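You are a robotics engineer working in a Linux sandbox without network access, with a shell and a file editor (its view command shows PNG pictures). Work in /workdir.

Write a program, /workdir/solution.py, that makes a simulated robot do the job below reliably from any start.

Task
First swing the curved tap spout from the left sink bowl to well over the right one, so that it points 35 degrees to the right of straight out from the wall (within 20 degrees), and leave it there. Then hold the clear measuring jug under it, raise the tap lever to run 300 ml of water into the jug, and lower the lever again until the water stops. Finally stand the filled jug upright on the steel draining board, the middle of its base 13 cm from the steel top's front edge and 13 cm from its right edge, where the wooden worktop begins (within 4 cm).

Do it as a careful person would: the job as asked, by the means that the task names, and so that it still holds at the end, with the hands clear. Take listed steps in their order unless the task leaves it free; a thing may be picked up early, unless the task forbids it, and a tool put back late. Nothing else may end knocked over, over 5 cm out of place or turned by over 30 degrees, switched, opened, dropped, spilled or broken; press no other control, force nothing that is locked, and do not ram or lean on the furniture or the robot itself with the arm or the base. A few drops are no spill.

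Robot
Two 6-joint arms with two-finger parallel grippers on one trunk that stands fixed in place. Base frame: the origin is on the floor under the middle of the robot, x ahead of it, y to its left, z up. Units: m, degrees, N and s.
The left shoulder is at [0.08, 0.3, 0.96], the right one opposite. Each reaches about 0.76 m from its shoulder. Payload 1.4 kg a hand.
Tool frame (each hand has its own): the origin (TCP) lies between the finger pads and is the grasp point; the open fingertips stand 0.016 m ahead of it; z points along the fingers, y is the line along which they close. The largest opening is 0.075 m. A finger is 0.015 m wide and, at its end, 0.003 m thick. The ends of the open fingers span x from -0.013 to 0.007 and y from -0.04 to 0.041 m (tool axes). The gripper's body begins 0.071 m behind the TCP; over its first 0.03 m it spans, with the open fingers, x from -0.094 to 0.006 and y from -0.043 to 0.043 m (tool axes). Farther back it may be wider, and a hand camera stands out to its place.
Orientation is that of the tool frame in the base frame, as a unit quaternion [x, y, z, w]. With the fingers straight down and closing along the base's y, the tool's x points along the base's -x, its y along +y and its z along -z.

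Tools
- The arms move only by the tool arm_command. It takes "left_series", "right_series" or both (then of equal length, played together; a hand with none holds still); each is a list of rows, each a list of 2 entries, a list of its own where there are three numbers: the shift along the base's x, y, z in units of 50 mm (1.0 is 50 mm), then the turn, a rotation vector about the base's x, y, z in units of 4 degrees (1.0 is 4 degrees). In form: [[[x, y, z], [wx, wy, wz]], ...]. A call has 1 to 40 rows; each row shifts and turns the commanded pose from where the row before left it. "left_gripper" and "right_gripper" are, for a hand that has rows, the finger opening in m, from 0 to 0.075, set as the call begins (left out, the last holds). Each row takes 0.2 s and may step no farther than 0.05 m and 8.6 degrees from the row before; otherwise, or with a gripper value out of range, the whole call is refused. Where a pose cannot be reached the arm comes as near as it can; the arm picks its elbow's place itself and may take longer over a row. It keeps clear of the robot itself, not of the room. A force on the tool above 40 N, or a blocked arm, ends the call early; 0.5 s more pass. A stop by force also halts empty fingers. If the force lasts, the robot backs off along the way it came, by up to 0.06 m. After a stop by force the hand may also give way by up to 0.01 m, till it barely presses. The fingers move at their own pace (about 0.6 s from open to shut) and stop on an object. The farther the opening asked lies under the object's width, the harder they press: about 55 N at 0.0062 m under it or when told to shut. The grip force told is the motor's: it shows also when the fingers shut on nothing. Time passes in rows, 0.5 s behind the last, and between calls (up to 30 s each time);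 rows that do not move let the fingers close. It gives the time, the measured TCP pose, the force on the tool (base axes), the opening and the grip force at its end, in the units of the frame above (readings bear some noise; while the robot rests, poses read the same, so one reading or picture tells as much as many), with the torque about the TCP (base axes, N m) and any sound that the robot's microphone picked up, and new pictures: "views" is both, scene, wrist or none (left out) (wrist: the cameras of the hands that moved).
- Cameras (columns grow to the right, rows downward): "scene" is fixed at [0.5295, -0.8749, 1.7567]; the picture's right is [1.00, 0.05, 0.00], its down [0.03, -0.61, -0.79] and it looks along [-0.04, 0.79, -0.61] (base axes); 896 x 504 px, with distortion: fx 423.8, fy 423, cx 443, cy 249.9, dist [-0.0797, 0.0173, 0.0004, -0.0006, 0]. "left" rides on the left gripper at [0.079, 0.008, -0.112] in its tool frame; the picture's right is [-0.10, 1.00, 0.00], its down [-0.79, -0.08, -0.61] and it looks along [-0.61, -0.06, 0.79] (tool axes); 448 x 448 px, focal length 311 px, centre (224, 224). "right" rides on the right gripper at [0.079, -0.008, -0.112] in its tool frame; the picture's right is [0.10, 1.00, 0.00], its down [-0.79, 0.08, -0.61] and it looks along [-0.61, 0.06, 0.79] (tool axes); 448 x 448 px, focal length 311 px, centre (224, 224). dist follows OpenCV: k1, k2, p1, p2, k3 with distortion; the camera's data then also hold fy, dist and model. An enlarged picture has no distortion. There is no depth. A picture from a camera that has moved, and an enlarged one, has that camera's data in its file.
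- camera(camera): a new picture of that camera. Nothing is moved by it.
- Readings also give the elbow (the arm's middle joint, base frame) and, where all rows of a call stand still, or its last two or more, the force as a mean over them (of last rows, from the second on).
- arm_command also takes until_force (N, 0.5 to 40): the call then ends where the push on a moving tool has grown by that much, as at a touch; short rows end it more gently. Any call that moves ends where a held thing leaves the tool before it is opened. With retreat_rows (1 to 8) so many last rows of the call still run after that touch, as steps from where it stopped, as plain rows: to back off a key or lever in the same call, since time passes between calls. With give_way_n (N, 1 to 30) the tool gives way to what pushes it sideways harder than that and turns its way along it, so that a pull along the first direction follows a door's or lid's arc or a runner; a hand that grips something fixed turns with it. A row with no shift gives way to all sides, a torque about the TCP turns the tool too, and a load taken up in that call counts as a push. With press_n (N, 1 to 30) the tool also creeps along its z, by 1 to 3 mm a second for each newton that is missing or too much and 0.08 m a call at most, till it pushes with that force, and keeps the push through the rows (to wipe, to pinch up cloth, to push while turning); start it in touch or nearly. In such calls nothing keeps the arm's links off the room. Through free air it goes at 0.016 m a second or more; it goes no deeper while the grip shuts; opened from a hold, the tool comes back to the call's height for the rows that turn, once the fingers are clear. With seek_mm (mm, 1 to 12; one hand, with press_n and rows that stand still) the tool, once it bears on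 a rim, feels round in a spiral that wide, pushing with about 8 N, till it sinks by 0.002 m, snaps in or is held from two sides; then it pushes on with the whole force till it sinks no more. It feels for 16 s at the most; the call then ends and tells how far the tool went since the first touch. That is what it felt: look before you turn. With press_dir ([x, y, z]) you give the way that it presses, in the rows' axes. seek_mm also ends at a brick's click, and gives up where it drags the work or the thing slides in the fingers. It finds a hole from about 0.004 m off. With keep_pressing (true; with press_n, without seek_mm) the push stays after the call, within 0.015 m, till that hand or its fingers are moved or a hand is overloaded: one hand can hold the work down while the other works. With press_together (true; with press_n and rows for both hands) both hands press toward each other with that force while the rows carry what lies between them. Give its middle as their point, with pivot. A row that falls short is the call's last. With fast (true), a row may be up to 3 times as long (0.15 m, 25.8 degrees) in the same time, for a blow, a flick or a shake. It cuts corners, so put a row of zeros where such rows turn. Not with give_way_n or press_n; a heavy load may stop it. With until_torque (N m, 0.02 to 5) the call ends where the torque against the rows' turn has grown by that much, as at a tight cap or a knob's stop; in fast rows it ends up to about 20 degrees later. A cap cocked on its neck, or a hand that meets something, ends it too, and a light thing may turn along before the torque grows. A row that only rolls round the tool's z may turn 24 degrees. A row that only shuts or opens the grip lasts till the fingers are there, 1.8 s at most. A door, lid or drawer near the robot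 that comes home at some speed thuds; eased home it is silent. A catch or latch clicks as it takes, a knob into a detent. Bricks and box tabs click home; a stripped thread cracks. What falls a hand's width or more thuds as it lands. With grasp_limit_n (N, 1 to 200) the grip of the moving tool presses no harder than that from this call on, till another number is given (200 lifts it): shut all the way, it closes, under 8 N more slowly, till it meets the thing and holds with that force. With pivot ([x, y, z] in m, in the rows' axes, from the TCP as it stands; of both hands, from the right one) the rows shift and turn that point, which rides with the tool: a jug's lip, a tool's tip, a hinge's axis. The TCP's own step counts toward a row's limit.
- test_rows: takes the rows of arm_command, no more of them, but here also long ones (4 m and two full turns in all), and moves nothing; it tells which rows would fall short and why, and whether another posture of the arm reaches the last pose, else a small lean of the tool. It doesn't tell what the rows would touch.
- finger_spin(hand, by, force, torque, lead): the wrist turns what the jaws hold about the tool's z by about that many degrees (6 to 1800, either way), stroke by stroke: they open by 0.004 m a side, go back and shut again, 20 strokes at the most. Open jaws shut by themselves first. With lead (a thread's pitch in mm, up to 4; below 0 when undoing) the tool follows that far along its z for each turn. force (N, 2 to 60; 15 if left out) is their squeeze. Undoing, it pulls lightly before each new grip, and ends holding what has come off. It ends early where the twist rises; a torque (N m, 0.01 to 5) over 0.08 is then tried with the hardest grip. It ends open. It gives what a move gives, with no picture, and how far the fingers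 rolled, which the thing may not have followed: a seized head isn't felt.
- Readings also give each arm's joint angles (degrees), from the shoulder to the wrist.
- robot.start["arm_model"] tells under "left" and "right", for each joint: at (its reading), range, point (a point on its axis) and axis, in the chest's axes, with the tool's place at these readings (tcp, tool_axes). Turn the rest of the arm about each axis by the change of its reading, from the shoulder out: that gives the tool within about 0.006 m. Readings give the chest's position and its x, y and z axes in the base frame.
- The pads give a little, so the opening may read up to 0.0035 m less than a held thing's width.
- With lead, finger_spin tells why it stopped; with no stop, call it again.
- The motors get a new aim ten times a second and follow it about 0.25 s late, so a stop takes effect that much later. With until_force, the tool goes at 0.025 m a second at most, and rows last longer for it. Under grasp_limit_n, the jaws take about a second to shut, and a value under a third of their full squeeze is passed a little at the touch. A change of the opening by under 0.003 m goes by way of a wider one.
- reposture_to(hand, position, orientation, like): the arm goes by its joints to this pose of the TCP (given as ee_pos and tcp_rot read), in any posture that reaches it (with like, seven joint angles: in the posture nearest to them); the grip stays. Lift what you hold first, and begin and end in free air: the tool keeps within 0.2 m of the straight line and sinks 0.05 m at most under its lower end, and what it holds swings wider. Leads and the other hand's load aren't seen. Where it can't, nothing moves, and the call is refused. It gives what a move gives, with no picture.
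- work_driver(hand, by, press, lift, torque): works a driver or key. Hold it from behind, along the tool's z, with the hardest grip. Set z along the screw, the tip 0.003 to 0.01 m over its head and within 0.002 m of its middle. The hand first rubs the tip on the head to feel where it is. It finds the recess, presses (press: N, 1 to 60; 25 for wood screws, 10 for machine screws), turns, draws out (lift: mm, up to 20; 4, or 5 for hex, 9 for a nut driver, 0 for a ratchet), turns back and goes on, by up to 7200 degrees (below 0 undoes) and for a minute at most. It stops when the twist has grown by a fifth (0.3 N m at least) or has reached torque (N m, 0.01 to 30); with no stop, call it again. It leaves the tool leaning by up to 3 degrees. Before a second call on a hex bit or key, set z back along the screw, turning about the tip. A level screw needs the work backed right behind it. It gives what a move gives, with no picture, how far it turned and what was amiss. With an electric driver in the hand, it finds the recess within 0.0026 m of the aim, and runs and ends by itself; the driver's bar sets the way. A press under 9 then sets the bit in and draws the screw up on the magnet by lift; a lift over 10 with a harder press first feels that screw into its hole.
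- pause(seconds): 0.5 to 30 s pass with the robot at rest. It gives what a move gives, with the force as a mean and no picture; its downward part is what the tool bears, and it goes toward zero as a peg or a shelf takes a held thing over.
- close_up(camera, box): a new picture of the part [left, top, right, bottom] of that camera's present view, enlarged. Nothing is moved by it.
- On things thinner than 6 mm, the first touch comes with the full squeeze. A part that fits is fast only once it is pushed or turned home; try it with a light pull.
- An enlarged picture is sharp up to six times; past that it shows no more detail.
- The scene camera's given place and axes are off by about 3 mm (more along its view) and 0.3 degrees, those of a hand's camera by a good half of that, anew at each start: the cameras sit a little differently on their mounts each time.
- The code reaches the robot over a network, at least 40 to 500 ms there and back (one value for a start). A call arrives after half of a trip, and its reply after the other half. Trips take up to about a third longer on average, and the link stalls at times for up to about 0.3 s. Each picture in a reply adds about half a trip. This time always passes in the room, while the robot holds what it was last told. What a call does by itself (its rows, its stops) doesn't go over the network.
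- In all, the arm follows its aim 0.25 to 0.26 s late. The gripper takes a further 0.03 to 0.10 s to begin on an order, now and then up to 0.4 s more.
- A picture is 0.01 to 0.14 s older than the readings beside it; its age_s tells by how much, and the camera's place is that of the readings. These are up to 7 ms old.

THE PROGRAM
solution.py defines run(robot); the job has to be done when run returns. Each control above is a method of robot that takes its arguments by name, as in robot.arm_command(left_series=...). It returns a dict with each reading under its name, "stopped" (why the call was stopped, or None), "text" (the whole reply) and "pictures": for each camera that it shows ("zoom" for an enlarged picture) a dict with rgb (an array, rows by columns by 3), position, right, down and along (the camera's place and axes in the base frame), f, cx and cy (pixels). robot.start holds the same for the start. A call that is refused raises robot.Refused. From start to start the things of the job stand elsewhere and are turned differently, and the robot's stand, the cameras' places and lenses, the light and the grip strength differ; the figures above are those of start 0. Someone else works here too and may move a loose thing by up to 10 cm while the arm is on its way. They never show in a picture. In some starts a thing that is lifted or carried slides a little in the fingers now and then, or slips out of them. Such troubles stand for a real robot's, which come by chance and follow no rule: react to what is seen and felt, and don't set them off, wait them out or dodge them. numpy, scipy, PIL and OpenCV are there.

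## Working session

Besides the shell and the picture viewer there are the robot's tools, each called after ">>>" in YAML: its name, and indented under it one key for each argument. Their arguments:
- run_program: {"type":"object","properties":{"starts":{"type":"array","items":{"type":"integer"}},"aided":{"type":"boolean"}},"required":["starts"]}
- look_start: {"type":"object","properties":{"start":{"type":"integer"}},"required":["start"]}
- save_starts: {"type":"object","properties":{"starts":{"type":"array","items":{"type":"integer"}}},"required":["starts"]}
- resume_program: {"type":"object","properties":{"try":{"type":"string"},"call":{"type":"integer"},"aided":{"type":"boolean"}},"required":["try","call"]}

Start 0 reads:
t: 0.0
left_ee_pos: [0.3056, 0.3007, 1.0328]
left_tcp_rot: [0.0, 1.0, -0.004, 0.001]
left_wrist_force: [-0.1, 0.2, -0.4]
left_wrist_torque: [0.01, 0.03, 0.02]
left_finger_gap: 0.0752
left_finger_force: 0.0
left_joint angles: [-0.3, 4.9, 0.0, 87.4, 87.7, 89.6, -0.3]
left_elbow: [0.0989, 0.301, 1.2228]
right_ee_pos: [0.2368, -0.4635, 1.0347]
right_tcp_rot: [0.001, 1.0, -0.005, 0.001]
right_wrist_force: [0.2, 0.6, -0.1]
right_wrist_torque: [-0.03, 0.04, 0.01]
right_finger_gap: 0.075
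right_finger_force: 0.1
right_joint angles: [-36.2, 1.3, 0.0, 90.8, 87.5, 90.5, -36.1]
right_elbow: [0.079, -0.313, 1.2238]
chest position: [-0.0001, -0.0001, 0.96]
chest axes: [[1.0, 0.0, 0.0], [0.0, 1.0, 0.0], [0.0, 0.0, 1.0]]
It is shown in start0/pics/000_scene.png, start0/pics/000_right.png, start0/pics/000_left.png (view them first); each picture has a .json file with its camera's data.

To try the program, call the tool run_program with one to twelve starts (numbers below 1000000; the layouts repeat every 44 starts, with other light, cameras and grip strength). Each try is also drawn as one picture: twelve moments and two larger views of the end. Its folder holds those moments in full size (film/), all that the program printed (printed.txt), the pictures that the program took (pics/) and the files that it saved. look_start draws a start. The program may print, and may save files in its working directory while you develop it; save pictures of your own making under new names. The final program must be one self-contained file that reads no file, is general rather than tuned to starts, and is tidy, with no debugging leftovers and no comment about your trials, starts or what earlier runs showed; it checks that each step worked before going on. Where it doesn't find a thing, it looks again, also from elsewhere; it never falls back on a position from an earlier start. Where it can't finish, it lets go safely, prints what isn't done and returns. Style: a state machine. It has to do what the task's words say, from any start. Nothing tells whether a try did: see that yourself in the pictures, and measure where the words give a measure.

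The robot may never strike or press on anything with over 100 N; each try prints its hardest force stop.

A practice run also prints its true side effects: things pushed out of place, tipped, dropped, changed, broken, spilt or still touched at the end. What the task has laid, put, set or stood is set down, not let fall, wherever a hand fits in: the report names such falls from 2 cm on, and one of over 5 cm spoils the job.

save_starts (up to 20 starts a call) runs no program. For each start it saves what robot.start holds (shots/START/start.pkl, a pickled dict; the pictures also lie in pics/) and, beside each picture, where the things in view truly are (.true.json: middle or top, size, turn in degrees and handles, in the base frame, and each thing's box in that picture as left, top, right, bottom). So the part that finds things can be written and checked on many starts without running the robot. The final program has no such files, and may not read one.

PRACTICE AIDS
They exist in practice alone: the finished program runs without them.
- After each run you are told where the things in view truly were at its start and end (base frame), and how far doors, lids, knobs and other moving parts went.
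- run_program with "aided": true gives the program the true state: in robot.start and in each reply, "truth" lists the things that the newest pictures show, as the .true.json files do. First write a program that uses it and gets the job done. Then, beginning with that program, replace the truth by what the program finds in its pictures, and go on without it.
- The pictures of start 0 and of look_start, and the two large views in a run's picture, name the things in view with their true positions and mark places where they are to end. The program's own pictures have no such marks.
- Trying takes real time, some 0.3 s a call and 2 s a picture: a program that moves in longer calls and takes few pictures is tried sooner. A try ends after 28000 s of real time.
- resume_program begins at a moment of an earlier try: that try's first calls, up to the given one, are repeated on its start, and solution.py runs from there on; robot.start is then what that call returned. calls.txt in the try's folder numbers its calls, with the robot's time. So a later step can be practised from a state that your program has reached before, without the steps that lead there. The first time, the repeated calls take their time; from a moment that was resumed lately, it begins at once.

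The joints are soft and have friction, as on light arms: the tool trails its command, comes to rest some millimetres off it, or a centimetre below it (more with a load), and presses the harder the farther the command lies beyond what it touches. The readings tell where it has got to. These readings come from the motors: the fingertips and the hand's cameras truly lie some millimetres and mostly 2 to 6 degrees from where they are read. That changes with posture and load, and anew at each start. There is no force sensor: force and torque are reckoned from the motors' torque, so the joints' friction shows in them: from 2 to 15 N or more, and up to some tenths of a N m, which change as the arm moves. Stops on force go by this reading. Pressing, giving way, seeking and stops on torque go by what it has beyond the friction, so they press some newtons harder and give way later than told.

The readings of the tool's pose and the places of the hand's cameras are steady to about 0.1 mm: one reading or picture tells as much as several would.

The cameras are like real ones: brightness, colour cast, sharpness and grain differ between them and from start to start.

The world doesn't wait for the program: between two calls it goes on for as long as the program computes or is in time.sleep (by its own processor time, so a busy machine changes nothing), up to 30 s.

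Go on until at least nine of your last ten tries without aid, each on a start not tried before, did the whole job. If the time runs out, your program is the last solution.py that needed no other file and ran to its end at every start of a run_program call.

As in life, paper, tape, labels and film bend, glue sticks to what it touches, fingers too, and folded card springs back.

```bash
cd /workdir; ls -la . start0 start0/pics; for f in start0/pics/*.json; do echo $f; cat $f; echo; done; nproc; free -g; python3 -V; python3 -c "import cv2, scipy, numpy; print(cv2.__version__, scipy.__version__, numpy.__version__)"
```

```text
.:
total 16
drwxr-xr-x  4 agent agent 4096 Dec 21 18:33 .
drwxr-xr-x 22 root  root  4096 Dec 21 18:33 ..
drwxr-xr-x  2 agent agent 4096 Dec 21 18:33 pics
drwxr-xr-x  3 agent agent 4096 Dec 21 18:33 start0

start0:
total 12
drwxr-xr-x 3 agent agent 4096 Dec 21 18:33 .
drwxr-xr-x 4 agent agent 4096 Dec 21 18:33 ..
drwxr-xr-x 2 agent agent 4096 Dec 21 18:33 pics

start0/pics:
total 1056
drwxr-xr-x 2 agent agent   4096 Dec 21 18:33 .
drwxr-xr-x 3 agent agent   4096 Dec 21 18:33 ..
-rw-r--r-- 1 agent agent    198 Jan  1  1970 000_left.json
-rw-r--r-- 1 agent agent 238414 Jan  1  1970 000_left.png
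-rw-r--r-- 1 agent agent    200 Jan  1  1970 000_right.json
-rw-r--r-- 1 agent agent 229049 Jan  1  1970 000_right.png
-rw-r--r-- 1 agent agent    277 Jan  1  1970 000_scene.json
-rw-r--r-- 1 agent agent 587474 Jan  1  1970 000_scene.png
start0/pics/000_left.json
{"position": [0.2274, 0.3091, 1.1448], "right": [0.0979, 0.9952, -0.0071], "down": [0.7861, -0.073, 0.6138], "along": [0.6103, -0.0656, -0.7894], "f": 311.0, "cx": 224.0, "cy": 224.0, "age_s": 0.02}
start0/pics/000_right.json
{"position": [0.1586, -0.4695, 1.1468], "right": [-0.0941, 0.9955, -0.0116], "down": [0.7863, 0.0815, 0.6125], "along": [0.6107, 0.0485, -0.7904], "f": 311.0, "cx": 224.0, "cy": 224.0, "age_s": 0.021}
start0/pics/000_scene.json
{"position": [0.5295, -0.8749, 1.7567], "right": [0.9986, 0.0536, 0.0], "down": [0.0327, -0.6088, -0.7927], "along": [-0.0425, 0.7915, -0.6096], "f": 423.8, "cx": 443.0, "cy": 249.9, "fy": 423.0, "dist": [-0.0797, 0.0173, 0.0004, -0.0006, 0], "model": "radial", "age_s": 0.112}
2
               total        used        free      shared  buff/cache   available
Mem:               3           0           3           0           0           3
Swap:              0           0           0
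Python 3.13.15
4.12.0 1.16.1 2.3.5
```

View /workdir/start0/pics/000_scene.png

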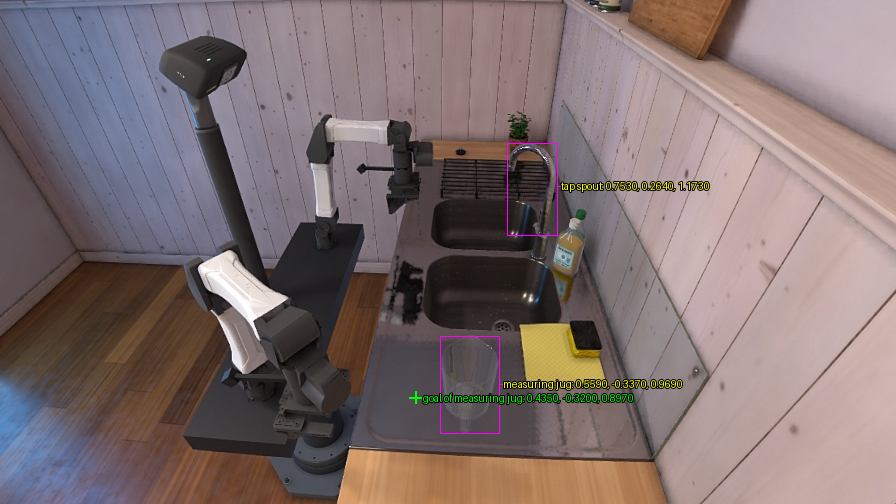

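View /workdir/start0/pics/000_right.png

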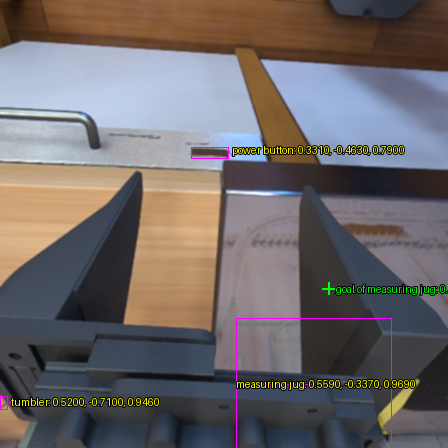

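View /workdir/start0/pics/000_left.png

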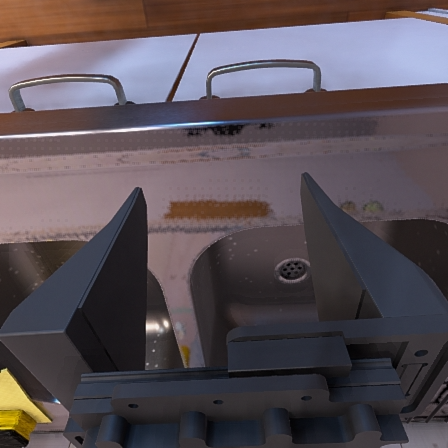

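>>> save_starts:
  starts: [0,1,2,3,4,5,6,7,8,9,10,11,12,13,14,15,16,17,18,19]

```text
shots/0: start.pkl, pics/000_scene.true.json, pics/000_right.true.json, pics/000_left.true.json
shots/1: start.pkl, pics/000_scene.true.json, pics/000_right.true.json, pics/000_left.true.json
shots/2: start.pkl, pics/000_scene.true.json, pics/000_right.true.json, pics/000_left.true.json
shots/3: start.pkl, pics/000_scene.true.json, pics/000_right.true.json, pics/000_left.true.json
shots/4: start.pkl, pics/000_scene.true.json, pics/000_right.true.json, pics/000_left.true.json
shots/5: start.pkl, pics/000_scene.true.json, pics/000_right.true.json, pics/000_left.true.json
shots/6: start.pkl, pics/000_scene.true.json, pics/000_right.true.json, pics/000_left.true.json
shots/7: start.pkl, pics/000_scene.true.json, pics/000_right.true.json, pics/000_left.true.json
shots/8: start.pkl, pics/000_scene.true.json, pics/000_right.true.json, pics/000_left.true.json
shots/9: start.pkl, pics/000_scene.true.json, pics/000_right.true.json, pics/000_left.true.json
shots/10: start.pkl, pics/000_scene.true.json, pics/000_right.true.json, pics/000_left.true.json
shots/11: start.pkl, pics/000_scene.true.json, pics/000_right.true.json, pics/000_left.true.json
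shots/12: start.pkl, pics/000_scene.true.json, pics/000_right.true.json, pics/000_left.true.json
shots/13: start.pkl, pics/000_scene.true.json, pics/000_right.true.json, pics/000_left.true.json
shots/14: start.pkl, pics/000_scene.true.json, pics/000_right.true.json, pics/000_left.true.json
shots/15: start.pkl, pics/000_scene.true.json, pics/000_right.true.json, pics/000_left.true.json
shots/16: start.pkl, pics/000_scene.true.json, pics/000_right.true.json, pics/000_left.true.json
shots/17: start.pkl, pics/000_scene.true.json, pics/000_right.true.json, pics/000_left.true.json
shots/18: start.pkl, pics/000_scene.true.json, pics/000_right.true.json, pics/000_left.true.json
shots/19: start.pkl, pics/000_scene.true.json, pics/000_right.true.json, pics/000_left.true.json
```

>>> look_start:
  start: 1

```text
t: 0.0
left_ee_pos: [0.3051, 0.2977, 1.0349]
left_tcp_rot: [0.005, 1.0, -0.003, -0.002]
left_wrist_force: [-0.3, -0.6, -0.4]
left_wrist_torque: [-0.01, 0.02, -0.03]
left_finger_gap: 0.0753
left_finger_force: 0.0
left_joint angles: [0.3, 5.0, 0.0, 86.9, 88.3, 89.6, -0.3]
left_elbow: [0.1053, 0.2992, 1.2243]
right_ee_pos: [0.2365, -0.4626, 1.0347]
right_tcp_rot: [0.003, 1.0, -0.003, 0.0]
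right_wrist_force: [0.4, 0.1, 0.1]
right_wrist_torque: [-0.07, 0.0, -0.01]
right_finger_gap: 0.0749
right_finger_force: 0.1
right_joint angles: [-36.2, 1.3, 0.0, 90.8, 87.7, 90.4, -35.9]
right_elbow: [0.0812, -0.3133, 1.2233]
chest position: [-0.0002, -0.0001, 0.9599]
chest axes: [[1.0, 0.0, 0.0], [0.0, 1.0, 0.0], [0.0, 0.0, 1.0]]
pictures: runs/002_start1/pics/000_scene.png, runs/002_start1/pics/000_right.png, runs/002_start1/pics/000_left.png
```

>>> save_starts:
  starts: [20,21,22,23,24,25,26,27,28,29,30,31,32,33,34,35,36,37,38,39]

```text
shots/20: start.pkl, pics/000_scene.true.json, pics/000_right.true.json, pics/000_left.true.json
shots/21: start.pkl, pics/000_scene.true.json, pics/000_right.true.json, pics/000_left.true.json
shots/22: start.pkl, pics/000_scene.true.json, pics/000_right.true.json, pics/000_left.true.json
shots/23: start.pkl, pics/000_scene.true.json, pics/000_right.true.json, pics/000_left.true.json
shots/24: start.pkl, pics/000_scene.true.json, pics/000_right.true.json, pics/000_left.true.json
shots/25: start.pkl, pics/000_scene.true.json, pics/000_right.true.json, pics/000_left.true.json
shots/26: start.pkl, pics/000_scene.true.json, pics/000_right.true.json, pics/000_left.true.json
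shots/27: start.pkl, pics/000_scene.true.json, pics/000_right.true.json, pics/000_left.true.json
shots/28: start.pkl, pics/000_scene.true.json, pics/000_right.true.json, pics/000_left.true.json
shots/29: start.pkl, pics/000_scene.true.json, pics/000_right.true.json, pics/000_left.true.json
shots/30: start.pkl, pics/000_scene.true.json, pics/000_right.true.json, pics/000_left.true.json
shots/31: start.pkl, pics/000_scene.true.json, pics/000_right.true.json, pics/000_left.true.json
shots/32: start.pkl, pics/000_scene.true.json, pics/000_right.true.json, pics/000_left.true.json
shots/33: start.pkl, pics/000_scene.true.json, pics/000_right.true.json, pics/000_left.true.json
shots/34: start.pkl, pics/000_scene.true.json, pics/000_right.true.json, pics/000_left.true.json
shots/35: start.pkl, pics/000_scene.true.json, pics/000_right.true.json, pics/000_left.true.json
shots/36: start.pkl, pics/000_scene.true.json, pics/000_right.true.json, pics/000_left.true.json
shots/37: start.pkl, pics/000_scene.true.json, pics/000_right.true.json, pics/000_left.true.json
shots/38: start.pkl, pics/000_scene.true.json, pics/000_right.true.json, pics/000_left.true.json
shots/39: start.pkl, pics/000_scene.true.json, pics/000_right.true.json, pics/000_left.true.json
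```

```bash
cd /workdir; ls -R shots/0 runs; for f in shots/0/pics/*.true.json; do echo $f; cat $f; echo; done; python3 -c "
import pickle
s=pickle.load(open('shots/0/start.pkl','rb'))
for k,v in s.items():
    if k=='pictures':
        for c,p in v.items(): print(c,{a:(b if a!='rgb' else b.shape) for a,b in p.items()})
    else: print(k,':',repr(v))
"
```

```text
runs:
002_start1

runs/002_start1:
pics

runs/002_start1/pics:
000_left.json
000_left.png
000_right.json
000_right.png
000_scene.json
000_scene.png

shots/0:
pics
start.pkl

shots/0/pics:
000_left.json
000_left.png
000_left.true.json
000_right.json
000_right.png
000_right.true.json
000_scene.json
000_scene.png
000_scene.true.json
shots/0/pics/000_left.true.json
{"time_s": 0.0, "things": [{"name": "tap spout", "centre": [0.753, 0.264, 1.173], "handles": [[0.706, 0.311, 1.234]], "moves": "turns", "axis": [0.0, 0.0, 1.0], "pivot": [0.79, 0.228, 0.99], "now": -45.0, "shut_open": [35.0, -45.0]}, {"name": "measuring jug", "centre": [0.559, -0.337, 0.969], "size": [0.173, 0.12, 0.145], "yaw": -93.0, "tilt": 0, "foot_top_z": [0.897, 1.042], "handles": [[0.554, -0.417, 0.977]]}, {"name": "steel draining board", "top": [0.515, -0.27, 0.897], "size": [0.28, 0.32], "yaw": -90.0}, {"name": "power button", "centre": [0.331, -0.463, 0.79], "handles": [[0.329, -0.463, 0.79]], "moves": "slides", "axis": [1.0, 0.0, 0.0], "now": -0.0, "shut_open": [0.0, 0.002]}, {"name": "tumbler", "centre": [0.52, -0.71, 0.946], "size": [0.08, 0.078, 0.092], "yaw": -90.0, "tilt": 0, "foot_top_z": [0.9, 0.992]}]}
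shots/0/pics/000_right.true.json
{"time_s": 0.0, "things": [{"name": "tap spout", "centre": [0.753, 0.264, 1.173], "handles": [[0.706, 0.311, 1.234]], "moves": "turns", "axis": [0.0, 0.0, 1.0], "pivot": [0.79, 0.228, 0.99], "now": -45.0, "shut_open": [35.0, -45.0]}, {"name": "measuring jug", "centre": [0.559, -0.337, 0.969], "size": [0.173, 0.12, 0.145], "yaw": -93.0, "tilt": 0, "foot_top_z": [0.897, 1.042], "handles": [[0.554, -0.417, 0.977]], "box": [236, 318, 391, 448]}, {"name": "steel draining board", "top": [0.515, -0.27, 0.897], "size": [0.28, 0.32], "yaw": -90.0}, {"name": "power button", "centre": [0.331, -0.463, 0.79], "handles": [[0.329, -0.463, 0.79]], "moves": "slides", "axis": [1.0, 0.0, 0.0], "now": -0.0, "shut_open": [0.0, 0.002], "box": [191, 147, 228, 158]}, {"name": "tumbler", "centre": [0.52, -0.71, 0.946], "size": [0.08, 0.078, 0.092], "yaw": -90.0, "tilt": 0, "foot_top_z": [0.9, 0.992], "box": [0, 396, 7, 409]}]}
shots/0/pics/000_scene.true.json
{"time_s": 0.0, "things": [{"name": "tap spout", "centre": [0.753, 0.264, 1.173], "handles": [[0.706, 0.311, 1.234]], "moves": "turns", "axis": [0.0, 0.0, 1.0], "pivot": [0.79, 0.228, 0.99], "now": -45.0, "shut_open": [35.0, -45.0], "box": [507, 143, 557, 235]}, {"name": "measuring jug", "centre": [0.559, -0.337, 0.969], "size": [0.173, 0.12, 0.145], "yaw": -93.0, "tilt": 0, "foot_top_z": [0.897, 1.042], "handles": [[0.554, -0.417, 0.977]], "box": [440, 336, 499, 433]}, {"name": "steel draining board", "top": [0.515, -0.27, 0.897], "size": [0.28, 0.32], "yaw": -90.0}, {"name": "power button", "centre": [0.331, -0.463, 0.79], "handles": [[0.329, -0.463, 0.79]], "moves": "slides", "axis": [1.0, 0.0, 0.0], "now": -0.0, "shut_open": [0.0, 0.002]}, {"name": "tumbler", "centre": [0.52, -0.71, 0.946], "size": [0.08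, 0.078, 0.092], "yaw": -90.0, "tilt": 0, "foot_top_z": [0.9, 0.992]}]}
stopped : None
text : 't: 0.0\nleft_ee_pos: [0.3056, 0.3007, 1.0328]\nleft_tcp_rot: [0.0, 1.0, -0.004, 0.001]\nleft_wrist_force: [-0.1, 0.2, -0.4]\nleft_wrist_torque: [0.01, 0.03, 0.02]\nleft_finger_gap: 0.0752\nleft_finger_force: 0.0\nleft_joint angles: [-0.3, 4.9, 0.0, 87.4, 87.7, 89.6, -0.3]\nleft_elbow: [0.0989, 0.301, 1.2228]\nright_ee_pos: [0.2368, -0.4635, 1.0347]\nright_tcp_rot: [0.001, 1.0, -0.005, 0.001]\nright_wrist_force: [0.2, 0.6, -0.1]\nright_wrist_torque: [-0.03, 0.04, 0.01]\nright_finger_gap: 0.075\nright_finger_force: 0.1\nright_joint angles: [-36.2, 1.3, 0.0, 90.8, 87.5, 90.5, -36.1]\nright_elbow: [0.079, -0.313, 1.2238]\nchest position: [-0.0001, -0.0001, 0.96]\nchest axes: [[1.0, 0.0, 0.0], [0.0, 1.0, 0.0], [0.0, 0.0, 1.0]]'
t : 0.0
left_ee_pos : [0.3056, 0.3007, 1.0328]
left_tcp_rot : [0.0, 1.0, -0.004, 0.001]
left_wrist_force : [-0.1, 0.2, -0.4]
left_wrist_torque : [0.01, 0.03, 0.02]
left_finger_gap : 0.0752
left_finger_force : 0.0
left_joint angles : [-0.3, 4.9, 0.0, 87.4, 87.7, 89.6, -0.3]
left_elbow : [0.0989, 0.301, 1.2228]
right_ee_pos : [0.2368, -0.4635, 1.0347]
right_tcp_rot : [0.001, 1.0, -0.005, 0.001]
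right_wrist_force : [0.2, 0.6, -0.1]
right_wrist_torque : [-0.03, 0.04, 0.01]
right_finger_gap : 0.075
right_finger_force : 0.1
right_joint angles : [-36.2, 1.3, 0.0, 90.8, 87.5, 90.5, -36.1]
right_elbow : [0.079, -0.313, 1.2238]
chest position : [-0.0001, -0.0001, 0.96]
chest axes : [[1.0, 0.0, 0.0], [0.0, 1.0, 0.0], [0.0, 0.0, 1.0]]
scene {'position': array([ 0.5295, -0.8749,  1.7567]), 'right': array([0.9986, 0.0536, 0.    ]), 'down': array([ 0.0327, -0.6088, -0.7927]), 'along': array([-0.0425,  0.7915, -0.6096]), 'f': 423.8, 'cx': 443.0, 'cy': 249.9, 'fy': 423.0, 'dist': array([-0.0797,  0.0173,  0.0004, -0.0006,  0.    ]), 'model': 'radial', 'age_s': 0.112, 'rgb': (504, 896, 3)}
right {'position': array([ 0.1586, -0.4695,  1.1468]), 'right': array([-0.0941,  0.9955, -0.0116]), 'down': array([0.7863, 0.0815, 0.6125]), 'along': array([ 0.6107,  0.0485, -0.7904]), 'f': 311.0, 'cx': 224.0, 'cy': 224.0, 'age_s': 0.021, 'rgb': (448, 448, 3)}
left {'position': array([0.2274, 0.3091, 1.1448]), 'right': array([ 0.0979,  0.9952, -0.0071]), 'down': array([ 0.7861, -0.073 ,  0.6138]), 'along': array([ 0.6103, -0.0656, -0.7894]), 'f': 311.0, 'cx': 224.0, 'cy': 224.0, 'age_s': 0.02, 'rgb': (448, 448, 3)}
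arm_model : {'left': {'at': [-0.34, 4.85, 0.0, 87.43, 87.66, 89.61, -0.3], 'range': [[-148.0, 173.0], [-88.0, 118.0], [0.0, 0.0], [2.0, 175.0], [-88.0, 88.0], [2.0, 178.0], [-118.0, 118.0]], 'point': [[0.06, 0.3, -0.0409], [0.08, 0.3001, 0.0], [0.08, 0.3001, 0.0], [0.1023, 0.3002, 0.2631], [0.3495, 0.3017, 0.3132], [0.3891, 0.302, 0.2393], [0.3496, 0.3015, 0.2039]], 'axis': [[0.0, 0.0, -1.0], [-0.0059, 1.0, 0.0], [0.0, 0.0, 0.0], [-0.0059, 1.0, 0.0], [-0.0059, 1.0, 0.0], [1.0, 0.0059, 0.001], [-0.001, 0.0067, 1.0]], 'slides': [False, False, False, False, False, False, False], 'tcp': [0.3058, 0.3006, 0.0729], 'tool_axes': [[-1.0, -0.0007, -0.001], [-0.0007, 1.0, -0.0067], [0.001, -0.0067, -1.0]]}, 'right': {'at': [-36.2, 1.34, 0.0, 90.76, 87.49, 90.48, -36.07], 'range': [[-148.0, 173.0], [-88.0, 118.0], [0.0, 0.0], [2.0, 175.0], [-88.0, 88.0], [2.0, 178.0], [-118.0, 118.0]], 'point': [[0.06, -0.3, -0.0409], [0.0762, -0.3118, 0.0], [0.0762, -0.3118, 0.0], [0.0811, -0.3154, 0.2639], [0.2805, -0.4613, 0.3149], [0.3128, -0.485, 0.2412], [0.2809, -0.462, 0.2056]], 'axis': [[0.0, 0.0, 1.0], [0.5906, 0.807, 0.0], [0.0, 0.0, 0.0], [0.5906, 0.807, 0.0], [0.5906, 0.807, 0.0], [-0.807, 0.5906, -0.0073], [0.0009, -0.011, -0.9999]], 'slides': [False, False, False, False, False, False, False], 'tcp': [0.237, -0.4634, 0.0746], 'tool_axes': [[-1.0, 0.0022, -0.001], [0.0022, 0.9999, -0.011], [0.0009, -0.011, -0.9999]]}}
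```

View /workdir/runs/002_start1/pics/000_scene.png

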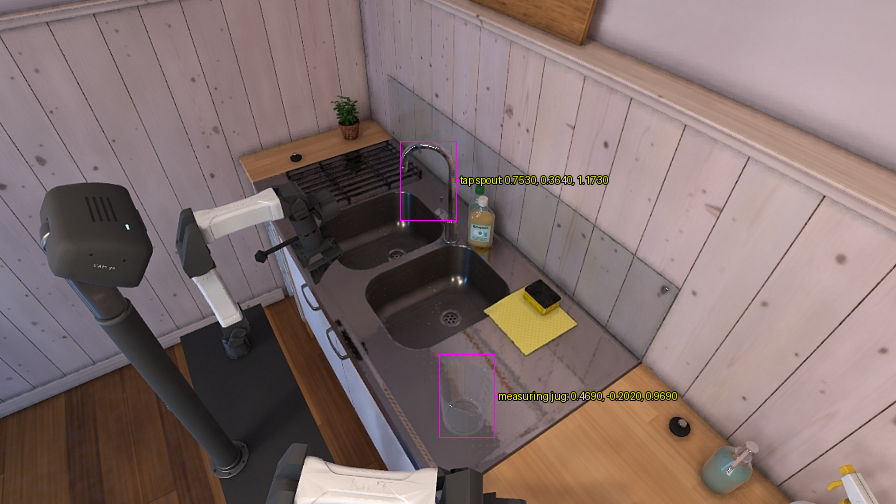

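>>> save_starts:
  starts: [40,41,42,43,44,45,46,47,48,49,50,51,52,53,54,55,56,57,58,59]

```text
shots/40: start.pkl, pics/000_scene.true.json, pics/000_right.true.json, pics/000_left.true.json
shots/41: start.pkl, pics/000_scene.true.json, pics/000_right.true.json, pics/000_left.true.json
shots/42: start.pkl, pics/000_scene.true.json, pics/000_right.true.json, pics/000_left.true.json
shots/43: start.pkl, pics/000_scene.true.json, pics/000_right.true.json, pics/000_left.true.json
shots/44: start.pkl, pics/000_scene.true.json, pics/000_right.true.json, pics/000_left.true.json
shots/45: start.pkl, pics/000_scene.true.json, pics/000_right.true.json, pics/000_left.true.json
shots/46: start.pkl, pics/000_scene.true.json, pics/000_right.true.json, pics/000_left.true.json
shots/47: start.pkl, pics/000_scene.true.json, pics/000_right.true.json, pics/000_left.true.json
shots/48: start.pkl, pics/000_scene.true.json, pics/000_right.true.json, pics/000_left.true.json
shots/49: start.pkl, pics/000_scene.true.json, pics/000_right.true.json, pics/000_left.true.json
shots/50: start.pkl, pics/000_scene.true.json, pics/000_right.true.json, pics/000_left.true.json
shots/51: start.pkl, pics/000_scene.true.json, pics/000_right.true.json, pics/000_left.true.json
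shots/52: start.pkl, pics/000_scene.true.json, pics/000_right.true.json, pics/000_left.true.json
shots/53: start.pkl, pics/000_scene.true.json, pics/000_right.true.json, pics/000_left.true.json
shots/54: start.pkl, pics/000_scene.true.json, pics/000_right.true.json, pics/000_left.true.json
shots/55: start.pkl, pics/000_scene.true.json, pics/000_right.true.json, pics/000_left.true.json
shots/56: start.pkl, pics/000_scene.true.json, pics/000_right.true.json, pics/000_left.true.json
shots/57: start.pkl, pics/000_scene.true.json, pics/000_right.true.json, pics/000_left.true.json
shots/58: start.pkl, pics/000_scene.true.json, pics/000_right.true.json, pics/000_left.true.json
shots/59: start.pkl, pics/000_scene.true.json, pics/000_right.true.json, pics/000_left.true.json
```

```bash
cd /workdir; cat > tab.py <<'E'
import json,pickle,numpy as np,sys,os
for i in sorted(int(x) for x in os.listdir('shots')):
    s=pickle.load(open(f'shots/{i}/start.pkl','rb'))
    t={x['name']:x for x in json.load(open(f'shots/{i}/pics/000_scene.true.json'))['things']}
    c=s['pictures']['scene']
    sp=t.get('tap spout');j=t.get('measuring jug');b=t.get('steel draining board')
    print(i,'cam',np.round(c['position'],2),np.round(c['along'],2),round(c['f']),c['rgb'].shape[:2],'|piv',sp and (sp['pivot'],sp['now']),'|jug',j and (j['centre'],j['yaw'],j['size']),'|b',b and (b['top'],b['yaw']),[k for k in t if k not in('tap spout','measuring jug','steel draining board','power button','tumbler')], s['right_ee_pos'],s['left_ee_pos'])
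E
python3 tab.py
```

```text
0 cam [ 0.53 -0.87  1.76] [-0.04  0.79 -0.61] 424 (504, 896) |piv ([0.79, 0.228, 0.99], -45.0) |jug ([0.559, -0.337, 0.969], -93.0, [0.173, 0.12, 0.145]) |b ([0.515, -0.27, 0.897], -90.0) [] [0.2368, -0.4635, 1.0347] [0.3056, 0.3007, 1.0328]
1 cam [ 0.13 -0.62  1.94] [ 0.39  0.61 -0.69] 459 (504, 896) |piv ([0.79, 0.328, 0.99], -45.0) |jug ([0.469, -0.202, 0.969], 77.0, [0.173, 0.12, 0.145]) |b ([0.515, -0.17, 0.897], -90.0) [] [0.2365, -0.4626, 1.0347] [0.3051, 0.2977, 1.0349]
2 cam [ 0.06 -1.02  2.11] [ 0.35  0.64 -0.69] 558 (504, 896) |piv ([0.79, 0.077, 0.99], -45.0) |jug ([0.528, -0.5, 0.969], 136.0, [0.173, 0.12, 0.145]) |b ([0.515, -0.42, 0.897], -90.0) [] [0.237, -0.4622, 1.0341] [0.3054, 0.3, 1.0334]
3 cam [ 0.28 -0.95  1.73] [ 0.22  0.78 -0.58] 430 (504, 896) |piv ([0.79, 0.077, 0.99], -45.0) |jug ([0.505, -0.46, 0.969], 50.0, [0.173, 0.12, 0.145]) |b ([0.515, -0.42, 0.897], -90.0) [] [0.2365, -0.4595, 1.0337] [0.306, 0.3002, 1.0329]
4 cam [0.91 0.39 1.92] [-0.4  -0.44 -0.8 ] 535 (504, 896) |piv ([0.79, 0.077, 0.99], -45.0) |jug ([0.41, -0.476, 0.969], -124.0, [0.173, 0.12, 0.145]) |b ([0.515, -0.42, 0.897], -90.0) [] [0.2366, -0.4633, 1.0351] [0.3065, 0.2988, 1.0329]
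5 cam [ 0.49 -0.74  1.98] [ 0.03  0.58 -0.81] 402 (504, 896) |piv ([0.79, 0.077, 0.99], -45.0) |jug ([0.44, -0.419, 0.969], 137.0, [0.173, 0.12, 0.145]) |b ([0.515, -0.42, 0.897], -90.0) [] [0.2367, -0.4635, 1.0347] [0.3061, 0.3001, 1.0333]
6 cam [ 0.25 -0.75  1.89] [ 0.33  0.64 -0.7 ] 444 (504, 896) |piv ([0.79, 0.128, 0.99], -45.0) |jug ([0.531, -0.336, 0.969], -167.0, [0.173, 0.12, 0.145]) |b ([0.515, -0.37, 0.897], -90.0) ['tap mixer knob', 'tap lever', 'wire drying rack', 'left sink door', 'dish soap bottle'] [0.2355, -0.4611, 1.0348] [0.4974, 0.3014, 0.883]
7 cam [ 0.17 -0.86  1.73] [ 0.38  0.73 -0.56] 459 (504, 896) |piv ([0.79, 0.128, 0.99], -45.0) |jug ([0.455, -0.401, 0.969], -150.0, [0.173, 0.12, 0.145]) |b ([0.515, -0.37, 0.897], -90.0) [] [0.237, -0.4635, 1.0348] [0.3062, 0.3004, 1.0329]
8 cam [0.66 0.53 1.92] [-0.14 -0.58 -0.8 ] 572 (504, 896) |piv ([0.79, 0.128, 0.99], -45.0) |jug ([0.478, -0.263, 0.969], 174.0, [0.173, 0.12, 0.145]) |b ([0.515, -0.37, 0.897], -90.0) [] [0.2385, -0.4644, 1.0351] [0.3065, 0.2987, 1.0329]
9 cam [ 0.45 -0.74  1.94] [ 0.08  0.63 -0.77] 403 (504, 896) |piv ([0.79, 0.128, 0.99], -45.0) |jug ([0.449, -0.376, 0.969], 36.0, [0.173, 0.12, 0.145]) |b ([0.515, -0.37, 0.897], -90.0) [] [0.2367, -0.463, 1.0344] [0.3056, 0.2987, 1.0331]
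10 cam [ 0.4  -0.84  1.84] [ 0.15  0.72 -0.68] 413 (504, 896) |piv ([0.79, 0.128, 0.99], -45.0) |jug ([0.488, -0.409, 0.969], -4.0, [0.173, 0.12, 0.145]) |b ([0.515, -0.37, 0.897], -90.0) [] [0.2369, -0.4632, 1.0347] [0.3059, 0.2998, 1.0329]
11 cam [ 0.16 -0.62  1.96] [ 0.41  0.52 -0.75] 455 (504, 896) |piv ([0.79, 0.128, 0.99], -45.0) |jug ([0.57, -0.323, 0.969], 83.0, [0.173, 0.12, 0.145]) |b ([0.515, -0.37, 0.897], -90.0) [] [0.2364, -0.4633, 1.0348] [0.3067, 0.2991, 1.0328]
12 cam [-0.    0.41  2.  ] [ 0.51 -0.33 -0.79] 638 (504, 896) |piv ([0.79, 0.328, 0.99], -45.0) |jug ([0.378, -0.171, 0.971], 99.0, [0.173, 0.12, 0.145]) |b ([0.515, -0.17, 0.897], -90.0) ['mug'] [0.2397, -0.4655, 1.0351] [0.3067, 0.3012, 1.0326]
13 cam [ 0.31 -0.92  1.71] [ 0.26  0.78 -0.56] 437 (504, 896) |piv ([0.79, 0.128, 0.99], -45.0) |jug ([0.476, -0.41, 0.969], 67.0, [0.173, 0.12, 0.145]) |b ([0.515, -0.37, 0.897], -90.0) [] [0.2355, -0.4609, 1.0338] [0.3061, 0.2997, 1.034]
14 cam [ 0.43 -0.76  1.92] [ 0.13  0.64 -0.75] 408 (504, 896) |piv ([0.79, 0.128, 0.99], -45.0) |jug ([0.579, -0.37, 0.969], 144.0, [0.173, 0.12, 0.145]) |b ([0.515, -0.37, 0.897], -90.0) [] [0.2371, -0.463, 1.0345] [0.3048, 0.2982, 1.0332]
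15 cam [0.55 0.87 1.69] [ 0.   -0.79 -0.61] 627 (504, 896) |piv ([0.79, 0.328, 0.99], -45.0) |jug ([0.403, -0.216, 0.969], -110.0, [0.173, 0.12, 0.145]) |b ([0.515, -0.17, 0.897], -90.0) ['mug'] [0.2345, -0.461, 1.0343] [0.306, 0.2972, 1.0333]
16 cam [ 0.19 -1.43  2.27] [ 0.19  0.75 -0.63] 638 (504, 896) |piv ([0.79, 0.128, 0.99], -45.0) |jug ([0.6, -0.46, 0.969], -8.0, [0.173, 0.12, 0.145]) |b ([0.515, -0.37, 0.897], -90.0) [] [0.2388, -0.4602, 1.0342] [0.3164, 0.3004, 1.0339]
17 cam [0.8  0.41 1.97] [-0.29 -0.44 -0.85] 512 (504, 896) |piv ([0.79, 0.128, 0.99], -45.0) |jug ([0.545, -0.418, 0.969], 180.0, [0.173, 0.12, 0.145]) |b ([0.515, -0.37, 0.897], -90.0) [] [0.238, -0.4644, 1.0349] [0.3061, 0.3, 1.0329]
18 cam [ 0.48 -0.99  2.19] [ 0.04  0.65 -0.76] 534 (504, 896) |piv ([0.79, 0.128, 0.99], -45.0) |jug ([0.447, -0.399, 0.969], -169.0, [0.173, 0.12, 0.145]) |b ([0.515, -0.37, 0.897], -90.0) [] [0.2366, -0.4631, 1.0345] [0.3063, 0.3005, 1.0336]
19 cam [ 0.19 -0.69  1.9 ] [ 0.37  0.63 -0.68] 455 (504, 896) |piv ([0.79, 0.228, 0.99], -45.0) |jug ([0.489, -0.384, 0.969], -17.0, [0.173, 0.12, 0.145]) |b ([0.515, -0.27, 0.897], -90.0) [] [0.2368, -0.4635, 1.0352] [0.3058, 0.3003, 1.0335]
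20 cam [ 0.41 -0.84  1.84] [ 0.08  0.72 -0.69] 404 (504, 896) |piv ([0.79, 0.128, 0.99], -45.0) |jug ([0.505, -0.315, 0.969], -140.0, [0.173, 0.12, 0.145]) |b ([0.515, -0.37, 0.897], -90.0) [] [0.2352, -0.4611, 1.0341] [0.3063, 0.2999, 1.0328]
21 cam [0.87 0.33 1.95] [-0.35 -0.38 -0.86] 493 (504, 896) |piv ([0.79, 0.128, 0.99], -45.0) |jug ([0.613, -0.486, 0.971], -8.0, [0.173, 0.12, 0.145]) |b ([0.515, -0.37, 0.897], -90.0) [] [0.2367, -0.4633, 1.0348] [0.3061, 0.3005, 1.0333]
22 cam [-0.    0.37  1.91] [ 0.55 -0.4  -0.74] 638 (504, 896) |piv ([0.79, 0.228, 0.99], -45.0) |jug ([0.531, -0.181, 0.969], 32.0, [0.173, 0.12, 0.145]) |b None [] [0.2368, -0.4633, 1.0348] [0.3072, 0.2992, 1.0331]
23 cam [0.77 0.65 1.9 ] [-0.25 -0.52 -0.82] 496 (504, 896) |piv ([0.79, 0.328, 0.99], -45.0) |jug ([0.572, -0.264, 0.969], -95.0, [0.173, 0.12, 0.145]) |b ([0.515, -0.17, 0.897], -90.0) ['mug'] [0.2348, -0.4612, 1.0343] [0.3063, 0.2977, 1.0334]
24 cam [ 0.26 -0.9   2.24] [ 0.23  0.59 -0.78] 562 (504, 896) |piv ([0.79, 0.128, 0.99], -45.0) |jug ([0.553, -0.342, 0.969], 75.0, [0.173, 0.12, 0.145]) |b ([0.515, -0.37, 0.897], -90.0) [] [0.2375, -0.462, 1.0344] [0.3051, 0.2997, 1.0328]
25 cam [-0.07 -1.06  1.95] [ 0.44  0.68 -0.59] 567 (504, 896) |piv ([0.79, 0.128, 0.99], -45.0) |jug ([0.417, -0.443, 0.969], -11.0, [0.173, 0.12, 0.145]) |b ([0.515, -0.37, 0.897], -90.0) [] [0.2368, -0.4629, 1.0346] [0.3058, 0.2991, 1.0331]
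26 cam [ 0.27 -0.94  1.67] [ 0.22  0.81 -0.54] 438 (504, 896) |piv ([0.79, 0.128, 0.99], -45.0) |jug ([0.578, -0.312, 0.969], 75.0, [0.173, 0.12, 0.145]) |b ([0.515, -0.37, 0.897], -90.0) [] [0.2369, -0.4632, 1.0346] [0.3059, 0.2999, 1.0331]
27 cam [ 0.18 -0.76  1.82] [ 0.33  0.74 -0.58] 496 (504, 896) |piv ([0.79, 0.328, 0.99], -45.0) |jug ([0.48, -0.192, 0.969], 77.0, [0.173, 0.12, 0.145]) |b ([0.515, -0.17, 0.897], -90.0) [] [0.2367, -0.4633, 1.0349] [0.3058, 0.2977, 1.0331]
28 cam [ 0.01 -0.89  2.2 ] [ 0.38  0.53 -0.75] 542 (504, 896) |piv ([0.79, 0.077, 0.99], -45.0) |jug ([0.594, -0.443, 0.969], -140.0, [0.173, 0.12, 0.145]) |b ([0.515, -0.42, 0.897], -90.0) [] [0.2352, -0.461, 1.034] [0.3057, 0.3004, 1.0328]
29 cam [ 0.57 -0.79  1.86] [-0.07  0.71 -0.7 ] 416 (504, 896) |piv ([0.79, 0.228, 0.99], -45.0) |jug ([0.532, -0.24, 0.969], 145.0, [0.173, 0.12, 0.145]) |b ([0.515, -0.27, 0.897], -90.0) [] [0.2362, -0.4629, 1.0346] [0.3058, 0.3, 1.0331]
30 cam [ 0.5  -0.94  2.23] [ 0.02  0.61 -0.79] 533 (504, 896) |piv ([0.79, 0.128, 0.99], -45.0) |jug ([0.414, -0.447, 0.969], 161.0, [0.173, 0.12, 0.145]) |b ([0.515, -0.37, 0.897], -90.0) [] [0.2368, -0.4591, 1.0337] [0.3067, 0.2982, 1.0336]
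31 cam [0.06 0.4  2.01] [ 0.47 -0.32 -0.82] 630 (504, 896) |piv ([0.79, 0.328, 0.99], -45.0) |jug ([0.496, -0.14, 0.969], 36.0, [0.173, 0.12, 0.145]) |b ([0.515, -0.17, 0.897], -90.0) ['mug'] [0.2392, -0.4655, 1.035] [0.3061, 0.3009, 1.0322]
32 cam [ 0.53 -1.13  2.1 ] [-0.02  0.7  -0.71] 532 (504, 896) |piv ([0.79, 0.077, 0.99], -45.0) |jug ([0.539, -0.405, 0.969], -69.0, [0.173, 0.12, 0.145]) |b ([0.515, -0.42, 0.897], -90.0) [] [0.2367, -0.463, 1.0348] [0.3032, 0.2993, 1.032]
33 cam [ 0.04 -0.69  2.29] [ 0.33  0.49 -0.81] 471 (504, 896) |piv ([0.79, 0.328, 0.99], -45.0) |jug ([0.451, -0.108, 0.969], -76.0, [0.173, 0.12, 0.145]) |b ([0.515, -0.17, 0.897], -90.0) ['mug'] [0.2371, -0.4633, 1.0349] [0.3062, 0.2995, 1.0326]
34 cam [ 0.14 -1.06  2.06] [ 0.29  0.69 -0.66] 547 (504, 896) |piv ([0.79, 0.128, 0.99], -45.0) |jug ([0.451, -0.463, 0.969], 98.0, [0.173, 0.12, 0.145]) |b ([0.515, -0.37, 0.897], -90.0) [] [0.2368, -0.4634, 1.0346] [0.3071, 0.3001, 1.0334]
35 cam [ 0.02 -0.81  2.22] [ 0.34  0.56 -0.76] 477 (504, 896) |piv ([0.79, 0.328, 0.99], -45.0) |jug ([0.583, -0.175, 0.969], 28.0, [0.173, 0.12, 0.145]) |b ([0.515, -0.17, 0.897], -90.0) ['mug'] [0.2347, -0.4609, 1.0342] [0.3053, 0.2977, 1.0328]
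36 cam [ 0.55 -0.74  1.93] [-0.05  0.63 -0.77] 393 (504, 896) |piv ([0.79, 0.178, 0.99], -45.0) |jug ([0.584, -0.427, 0.971], 33.0, [0.173, 0.12, 0.145]) |b ([0.515, -0.32, 0.897], -90.0) [] [0.2365, -0.4632, 1.0348] [0.3052, 0.3021, 1.0334]
37 cam [-0.01  0.38  1.9 ] [ 0.56 -0.41 -0.72] 638 (504, 896) |piv ([0.79, 0.228, 0.99], -45.0) |jug ([0.488, -0.213, 0.969], -38.0, [0.173, 0.12, 0.145]) |b ([0.515, -0.27, 0.897], -90.0) [] [0.2427, -0.4676, 1.0348] [0.3063, 0.2995, 1.0323]
38 cam [ 0.42 -1.17  2.  ] [ 0.    0.77 -0.64] 540 (504, 896) |piv ([0.79, 0.128, 0.99], -45.0) |jug ([0.4, -0.42, 0.969], -173.0, [0.173, 0.12, 0.145]) |b ([0.515, -0.37, 0.897], -90.0) [] [0.237, -0.4627, 1.0344] [0.3059, 0.2982, 1.0332]
39 cam [0.   0.3  2.02] [ 0.52 -0.24 -0.82] 628 (504, 896) |piv ([0.79, 0.328, 0.99], -45.0) |jug ([0.44, -0.108, 0.969], 102.0, [0.173, 0.12, 0.145]) |b ([0.515, -0.17, 0.897], -90.0) ['mug'] [0.2368, -0.4623, 1.0343] [0.3057, 0.2983, 1.0331]
40 cam [ 0.08 -0.79  1.82] [ 0.44  0.61 -0.66] 420 (504, 896) |piv ([0.79, 0.077, 0.99], -45.0) |jug ([0.585, -0.328, 0.969], 90.0, [0.173, 0.12, 0.145]) |b ([0.515, -0.42, 0.897], -90.0) [] [0.2367, -0.4623, 1.0341] [0.3111, 0.2997, 1.0328]
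41 cam [0.7  0.82 1.73] [-0.16 -0.72 -0.67] 582 (504, 896) |piv ([0.79, 0.328, 0.99], -45.0) |jug ([0.575, -0.168, 0.969], 141.0, [0.173, 0.12, 0.145]) |b ([0.515, -0.17, 0.897], -90.0) ['mug'] [0.2427, -0.4675, 1.0345] [0.3053, 0.2998, 1.033]
42 cam [ 0.42 -0.78  1.94] [ 0.02  0.62 -0.79] 396 (504, 896) |piv ([0.79, 0.077, 0.99], -45.0) |jug ([0.446, -0.357, 0.969], 17.0, [0.173, 0.12, 0.145]) |b ([0.515, -0.42, 0.897], -90.0) ['tap mixer knob', 'wire drying rack', 'tap lever', 'left sink door'] [0.2355, -0.4596, 1.0351] [0.4982, 0.2999, 0.8908]
43 cam [ 0.25 -0.93  2.03] [ 0.31  0.53 -0.79] 455 (504, 896) |piv ([0.79, -0.173, 0.99], -45.0) |jug ([0.573, -0.588, 0.969], -174.0, [0.173, 0.12, 0.145]) |b ([0.515, -0.67, 0.897], -90.0) ['sink plug', 'tap mixer knob', 'tap lever', 'dish soap bottle', 'sponge cloth', 'bottle cap', 'right sink door', 'scouring sponge'] [0.496, -0.3003, 0.8741] [0.2384, 0.4648, 1.0353]
44 cam [ 0.25 -0.66  1.94] [ 0.31  0.62 -0.72] 450 (504, 896) |piv ([0.79, 0.228, 0.99], -45.0) |jug ([0.559, -0.337, 0.969], -93.0, [0.173, 0.12, 0.145]) |b ([0.515, -0.27, 0.897], -90.0) [] [0.2367, -0.4634, 1.0345] [0.3057, 0.3016, 1.033]
45 cam [ 0.31 -0.83  1.8 ] [ 0.14  0.8  -0.58] 474 (504, 896) |piv ([0.79, 0.328, 0.99], -45.0) |jug ([0.469, -0.202, 0.969], 77.0, [0.173, 0.12, 0.145]) |b None [] [0.2365, -0.4627, 1.0348] [0.3049, 0.2979, 1.0347]
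46 cam [-0.23 -0.85  2.08] [ 0.55  0.5  -0.67] 564 (504, 896) |piv ([0.79, 0.077, 0.99], -45.0) |jug ([0.528, -0.5, 0.969], 136.0, [0.173, 0.12, 0.145]) |b ([0.515, -0.42, 0.897], -90.0) [] [0.237, -0.4621, 1.0341] [0.3056, 0.2999, 1.0332]
47 cam [ 0.27 -0.95  1.72] [ 0.23  0.78 -0.58] 432 (504, 896) |piv ([0.79, 0.077, 0.99], -45.0) |jug ([0.505, -0.46, 0.969], 50.0, [0.173, 0.12, 0.145]) |b ([0.515, -0.42, 0.897], -90.0) [] [0.2354, -0.4609, 1.0338] [0.3058, 0.2992, 1.033]
48 cam [ 0.34 -0.97  1.73] [ 0.12  0.79 -0.6 ] 417 (504, 896) |piv ([0.79, 0.077, 0.99], -45.0) |jug ([0.41, -0.476, 0.969], -124.0, [0.173, 0.12, 0.145]) |b ([0.515, -0.42, 0.897], -90.0) [] [0.2365, -0.4634, 1.0348] [0.3064, 0.2992, 1.0328]
49 cam [ 0.37 -1.14  2.08] [ 0.13  0.72 -0.68] 542 (504, 896) |piv ([0.79, 0.077, 0.99], -45.0) |jug ([0.44, -0.419, 0.969], 137.0, [0.173, 0.12, 0.145]) |b ([0.515, -0.42, 0.897], -90.0) [] [0.2371, -0.4633, 1.0348] [0.3061, 0.2982, 1.0334]
50 cam [ 0.51 -0.75  1.92] [-0.02  0.63 -0.78] 395 (504, 896) |piv ([0.79, 0.128, 0.99], -45.0) |jug ([0.531, -0.336, 0.969], -167.0, [0.173, 0.12, 0.145]) |b ([0.515, -0.37, 0.897], -90.0) ['tap mixer knob', 'tap lever', 'wire drying rack', 'dish soap bottle'] [0.2354, -0.461, 1.0347] [0.4975, 0.3012, 0.883]
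51 cam [ 0.13 -1.09  2.01] [ 0.3   0.72 -0.63] 560 (504, 896) |piv ([0.79, 0.128, 0.99], -45.0) |jug ([0.455, -0.401, 0.969], -150.0, [0.173, 0.12, 0.145]) |b None [] [0.2369, -0.4635, 1.0349] [0.3062, 0.3003, 1.033]
52 cam [ 0.48 -0.99  2.18] [-0.    0.65 -0.76] 531 (504, 896) |piv ([0.79, 0.128, 0.99], -45.0) |jug ([0.478, -0.263, 0.969], 174.0, [0.173, 0.12, 0.145]) |b ([0.515, -0.37, 0.897], -90.0) [] [0.2384, -0.4648, 1.0348] [0.3063, 0.2997, 1.033]
53 cam [ 0.58 -0.69  1.98] [-0.11  0.55 -0.83] 394 (504, 896) |piv ([0.79, 0.128, 0.99], -45.0) |jug ([0.449, -0.376, 0.969], 36.0, [0.173, 0.12, 0.145]) |b ([0.515, -0.37, 0.897], -90.0) [] [0.2366, -0.4632, 1.0346] [0.3058, 0.2986, 1.0329]
54 cam [ 0.36 -0.87  1.79] [ 0.2   0.74 -0.64] 422 (504, 896) |piv ([0.79, 0.128, 0.99], -45.0) |jug ([0.488, -0.409, 0.969], -4.0, [0.173, 0.12, 0.145]) |b ([0.515, -0.37, 0.897], -90.0) [] [0.2367, -0.463, 1.0344] [0.3059, 0.2987, 1.0329]
55 cam [ 0.49 -0.73  1.95] [ 0.01  0.62 -0.79] 398 (504, 896) |piv ([0.79, 0.128, 0.99], -45.0) |jug ([0.57, -0.323, 0.969], 83.0, [0.173, 0.12, 0.145]) |b ([0.515, -0.37, 0.897], -90.0) [] [0.2364, -0.4637, 1.0348] [0.3065, 0.2993, 1.0329]
56 cam [ 0.52 -0.82  1.84] [-0.11  0.76 -0.64] 450 (504, 896) |piv ([0.79, 0.328, 0.99], -45.0) |jug ([0.378, -0.171, 0.971], 99.0, [0.173, 0.12, 0.145]) |b ([0.515, -0.17, 0.897], -90.0) [] [0.2396, -0.4655, 1.035] [0.3062, 0.2971, 1.033]
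57 cam [ 0.55 -0.91  1.75] [-0.02  0.77 -0.63] 399 (504, 896) |piv ([0.79, 0.128, 0.99], -45.0) |jug ([0.476, -0.41, 0.969], 67.0, [0.173, 0.12, 0.145]) |b ([0.515, -0.37, 0.897], -90.0) [] [0.2354, -0.46, 1.034] [0.303, 0.2981, 1.0324]
58 cam [ 0.45 -0.88  1.8 ] [ 0.1   0.75 -0.66] 407 (504, 896) |piv ([0.79, 0.128, 0.99], -45.0) |jug ([0.579, -0.37, 0.969], 144.0, [0.173, 0.12, 0.145]) |b ([0.515, -0.37, 0.897], -90.0) [] [0.237, -0.463, 1.0345] [0.3049, 0.2981, 1.033]
59 cam [ 0.16 -0.77  1.84] [ 0.35  0.73 -0.58] 509 (504, 896) |piv ([0.79, 0.328, 0.99], -45.0) |jug ([0.403, -0.216, 0.969], -110.0, [0.173, 0.12, 0.145]) |b ([0.515, -0.17, 0.897], -90.0) ['mug'] [0.2344, -0.4609, 1.0342] [0.3059, 0.3003, 1.0332]
```

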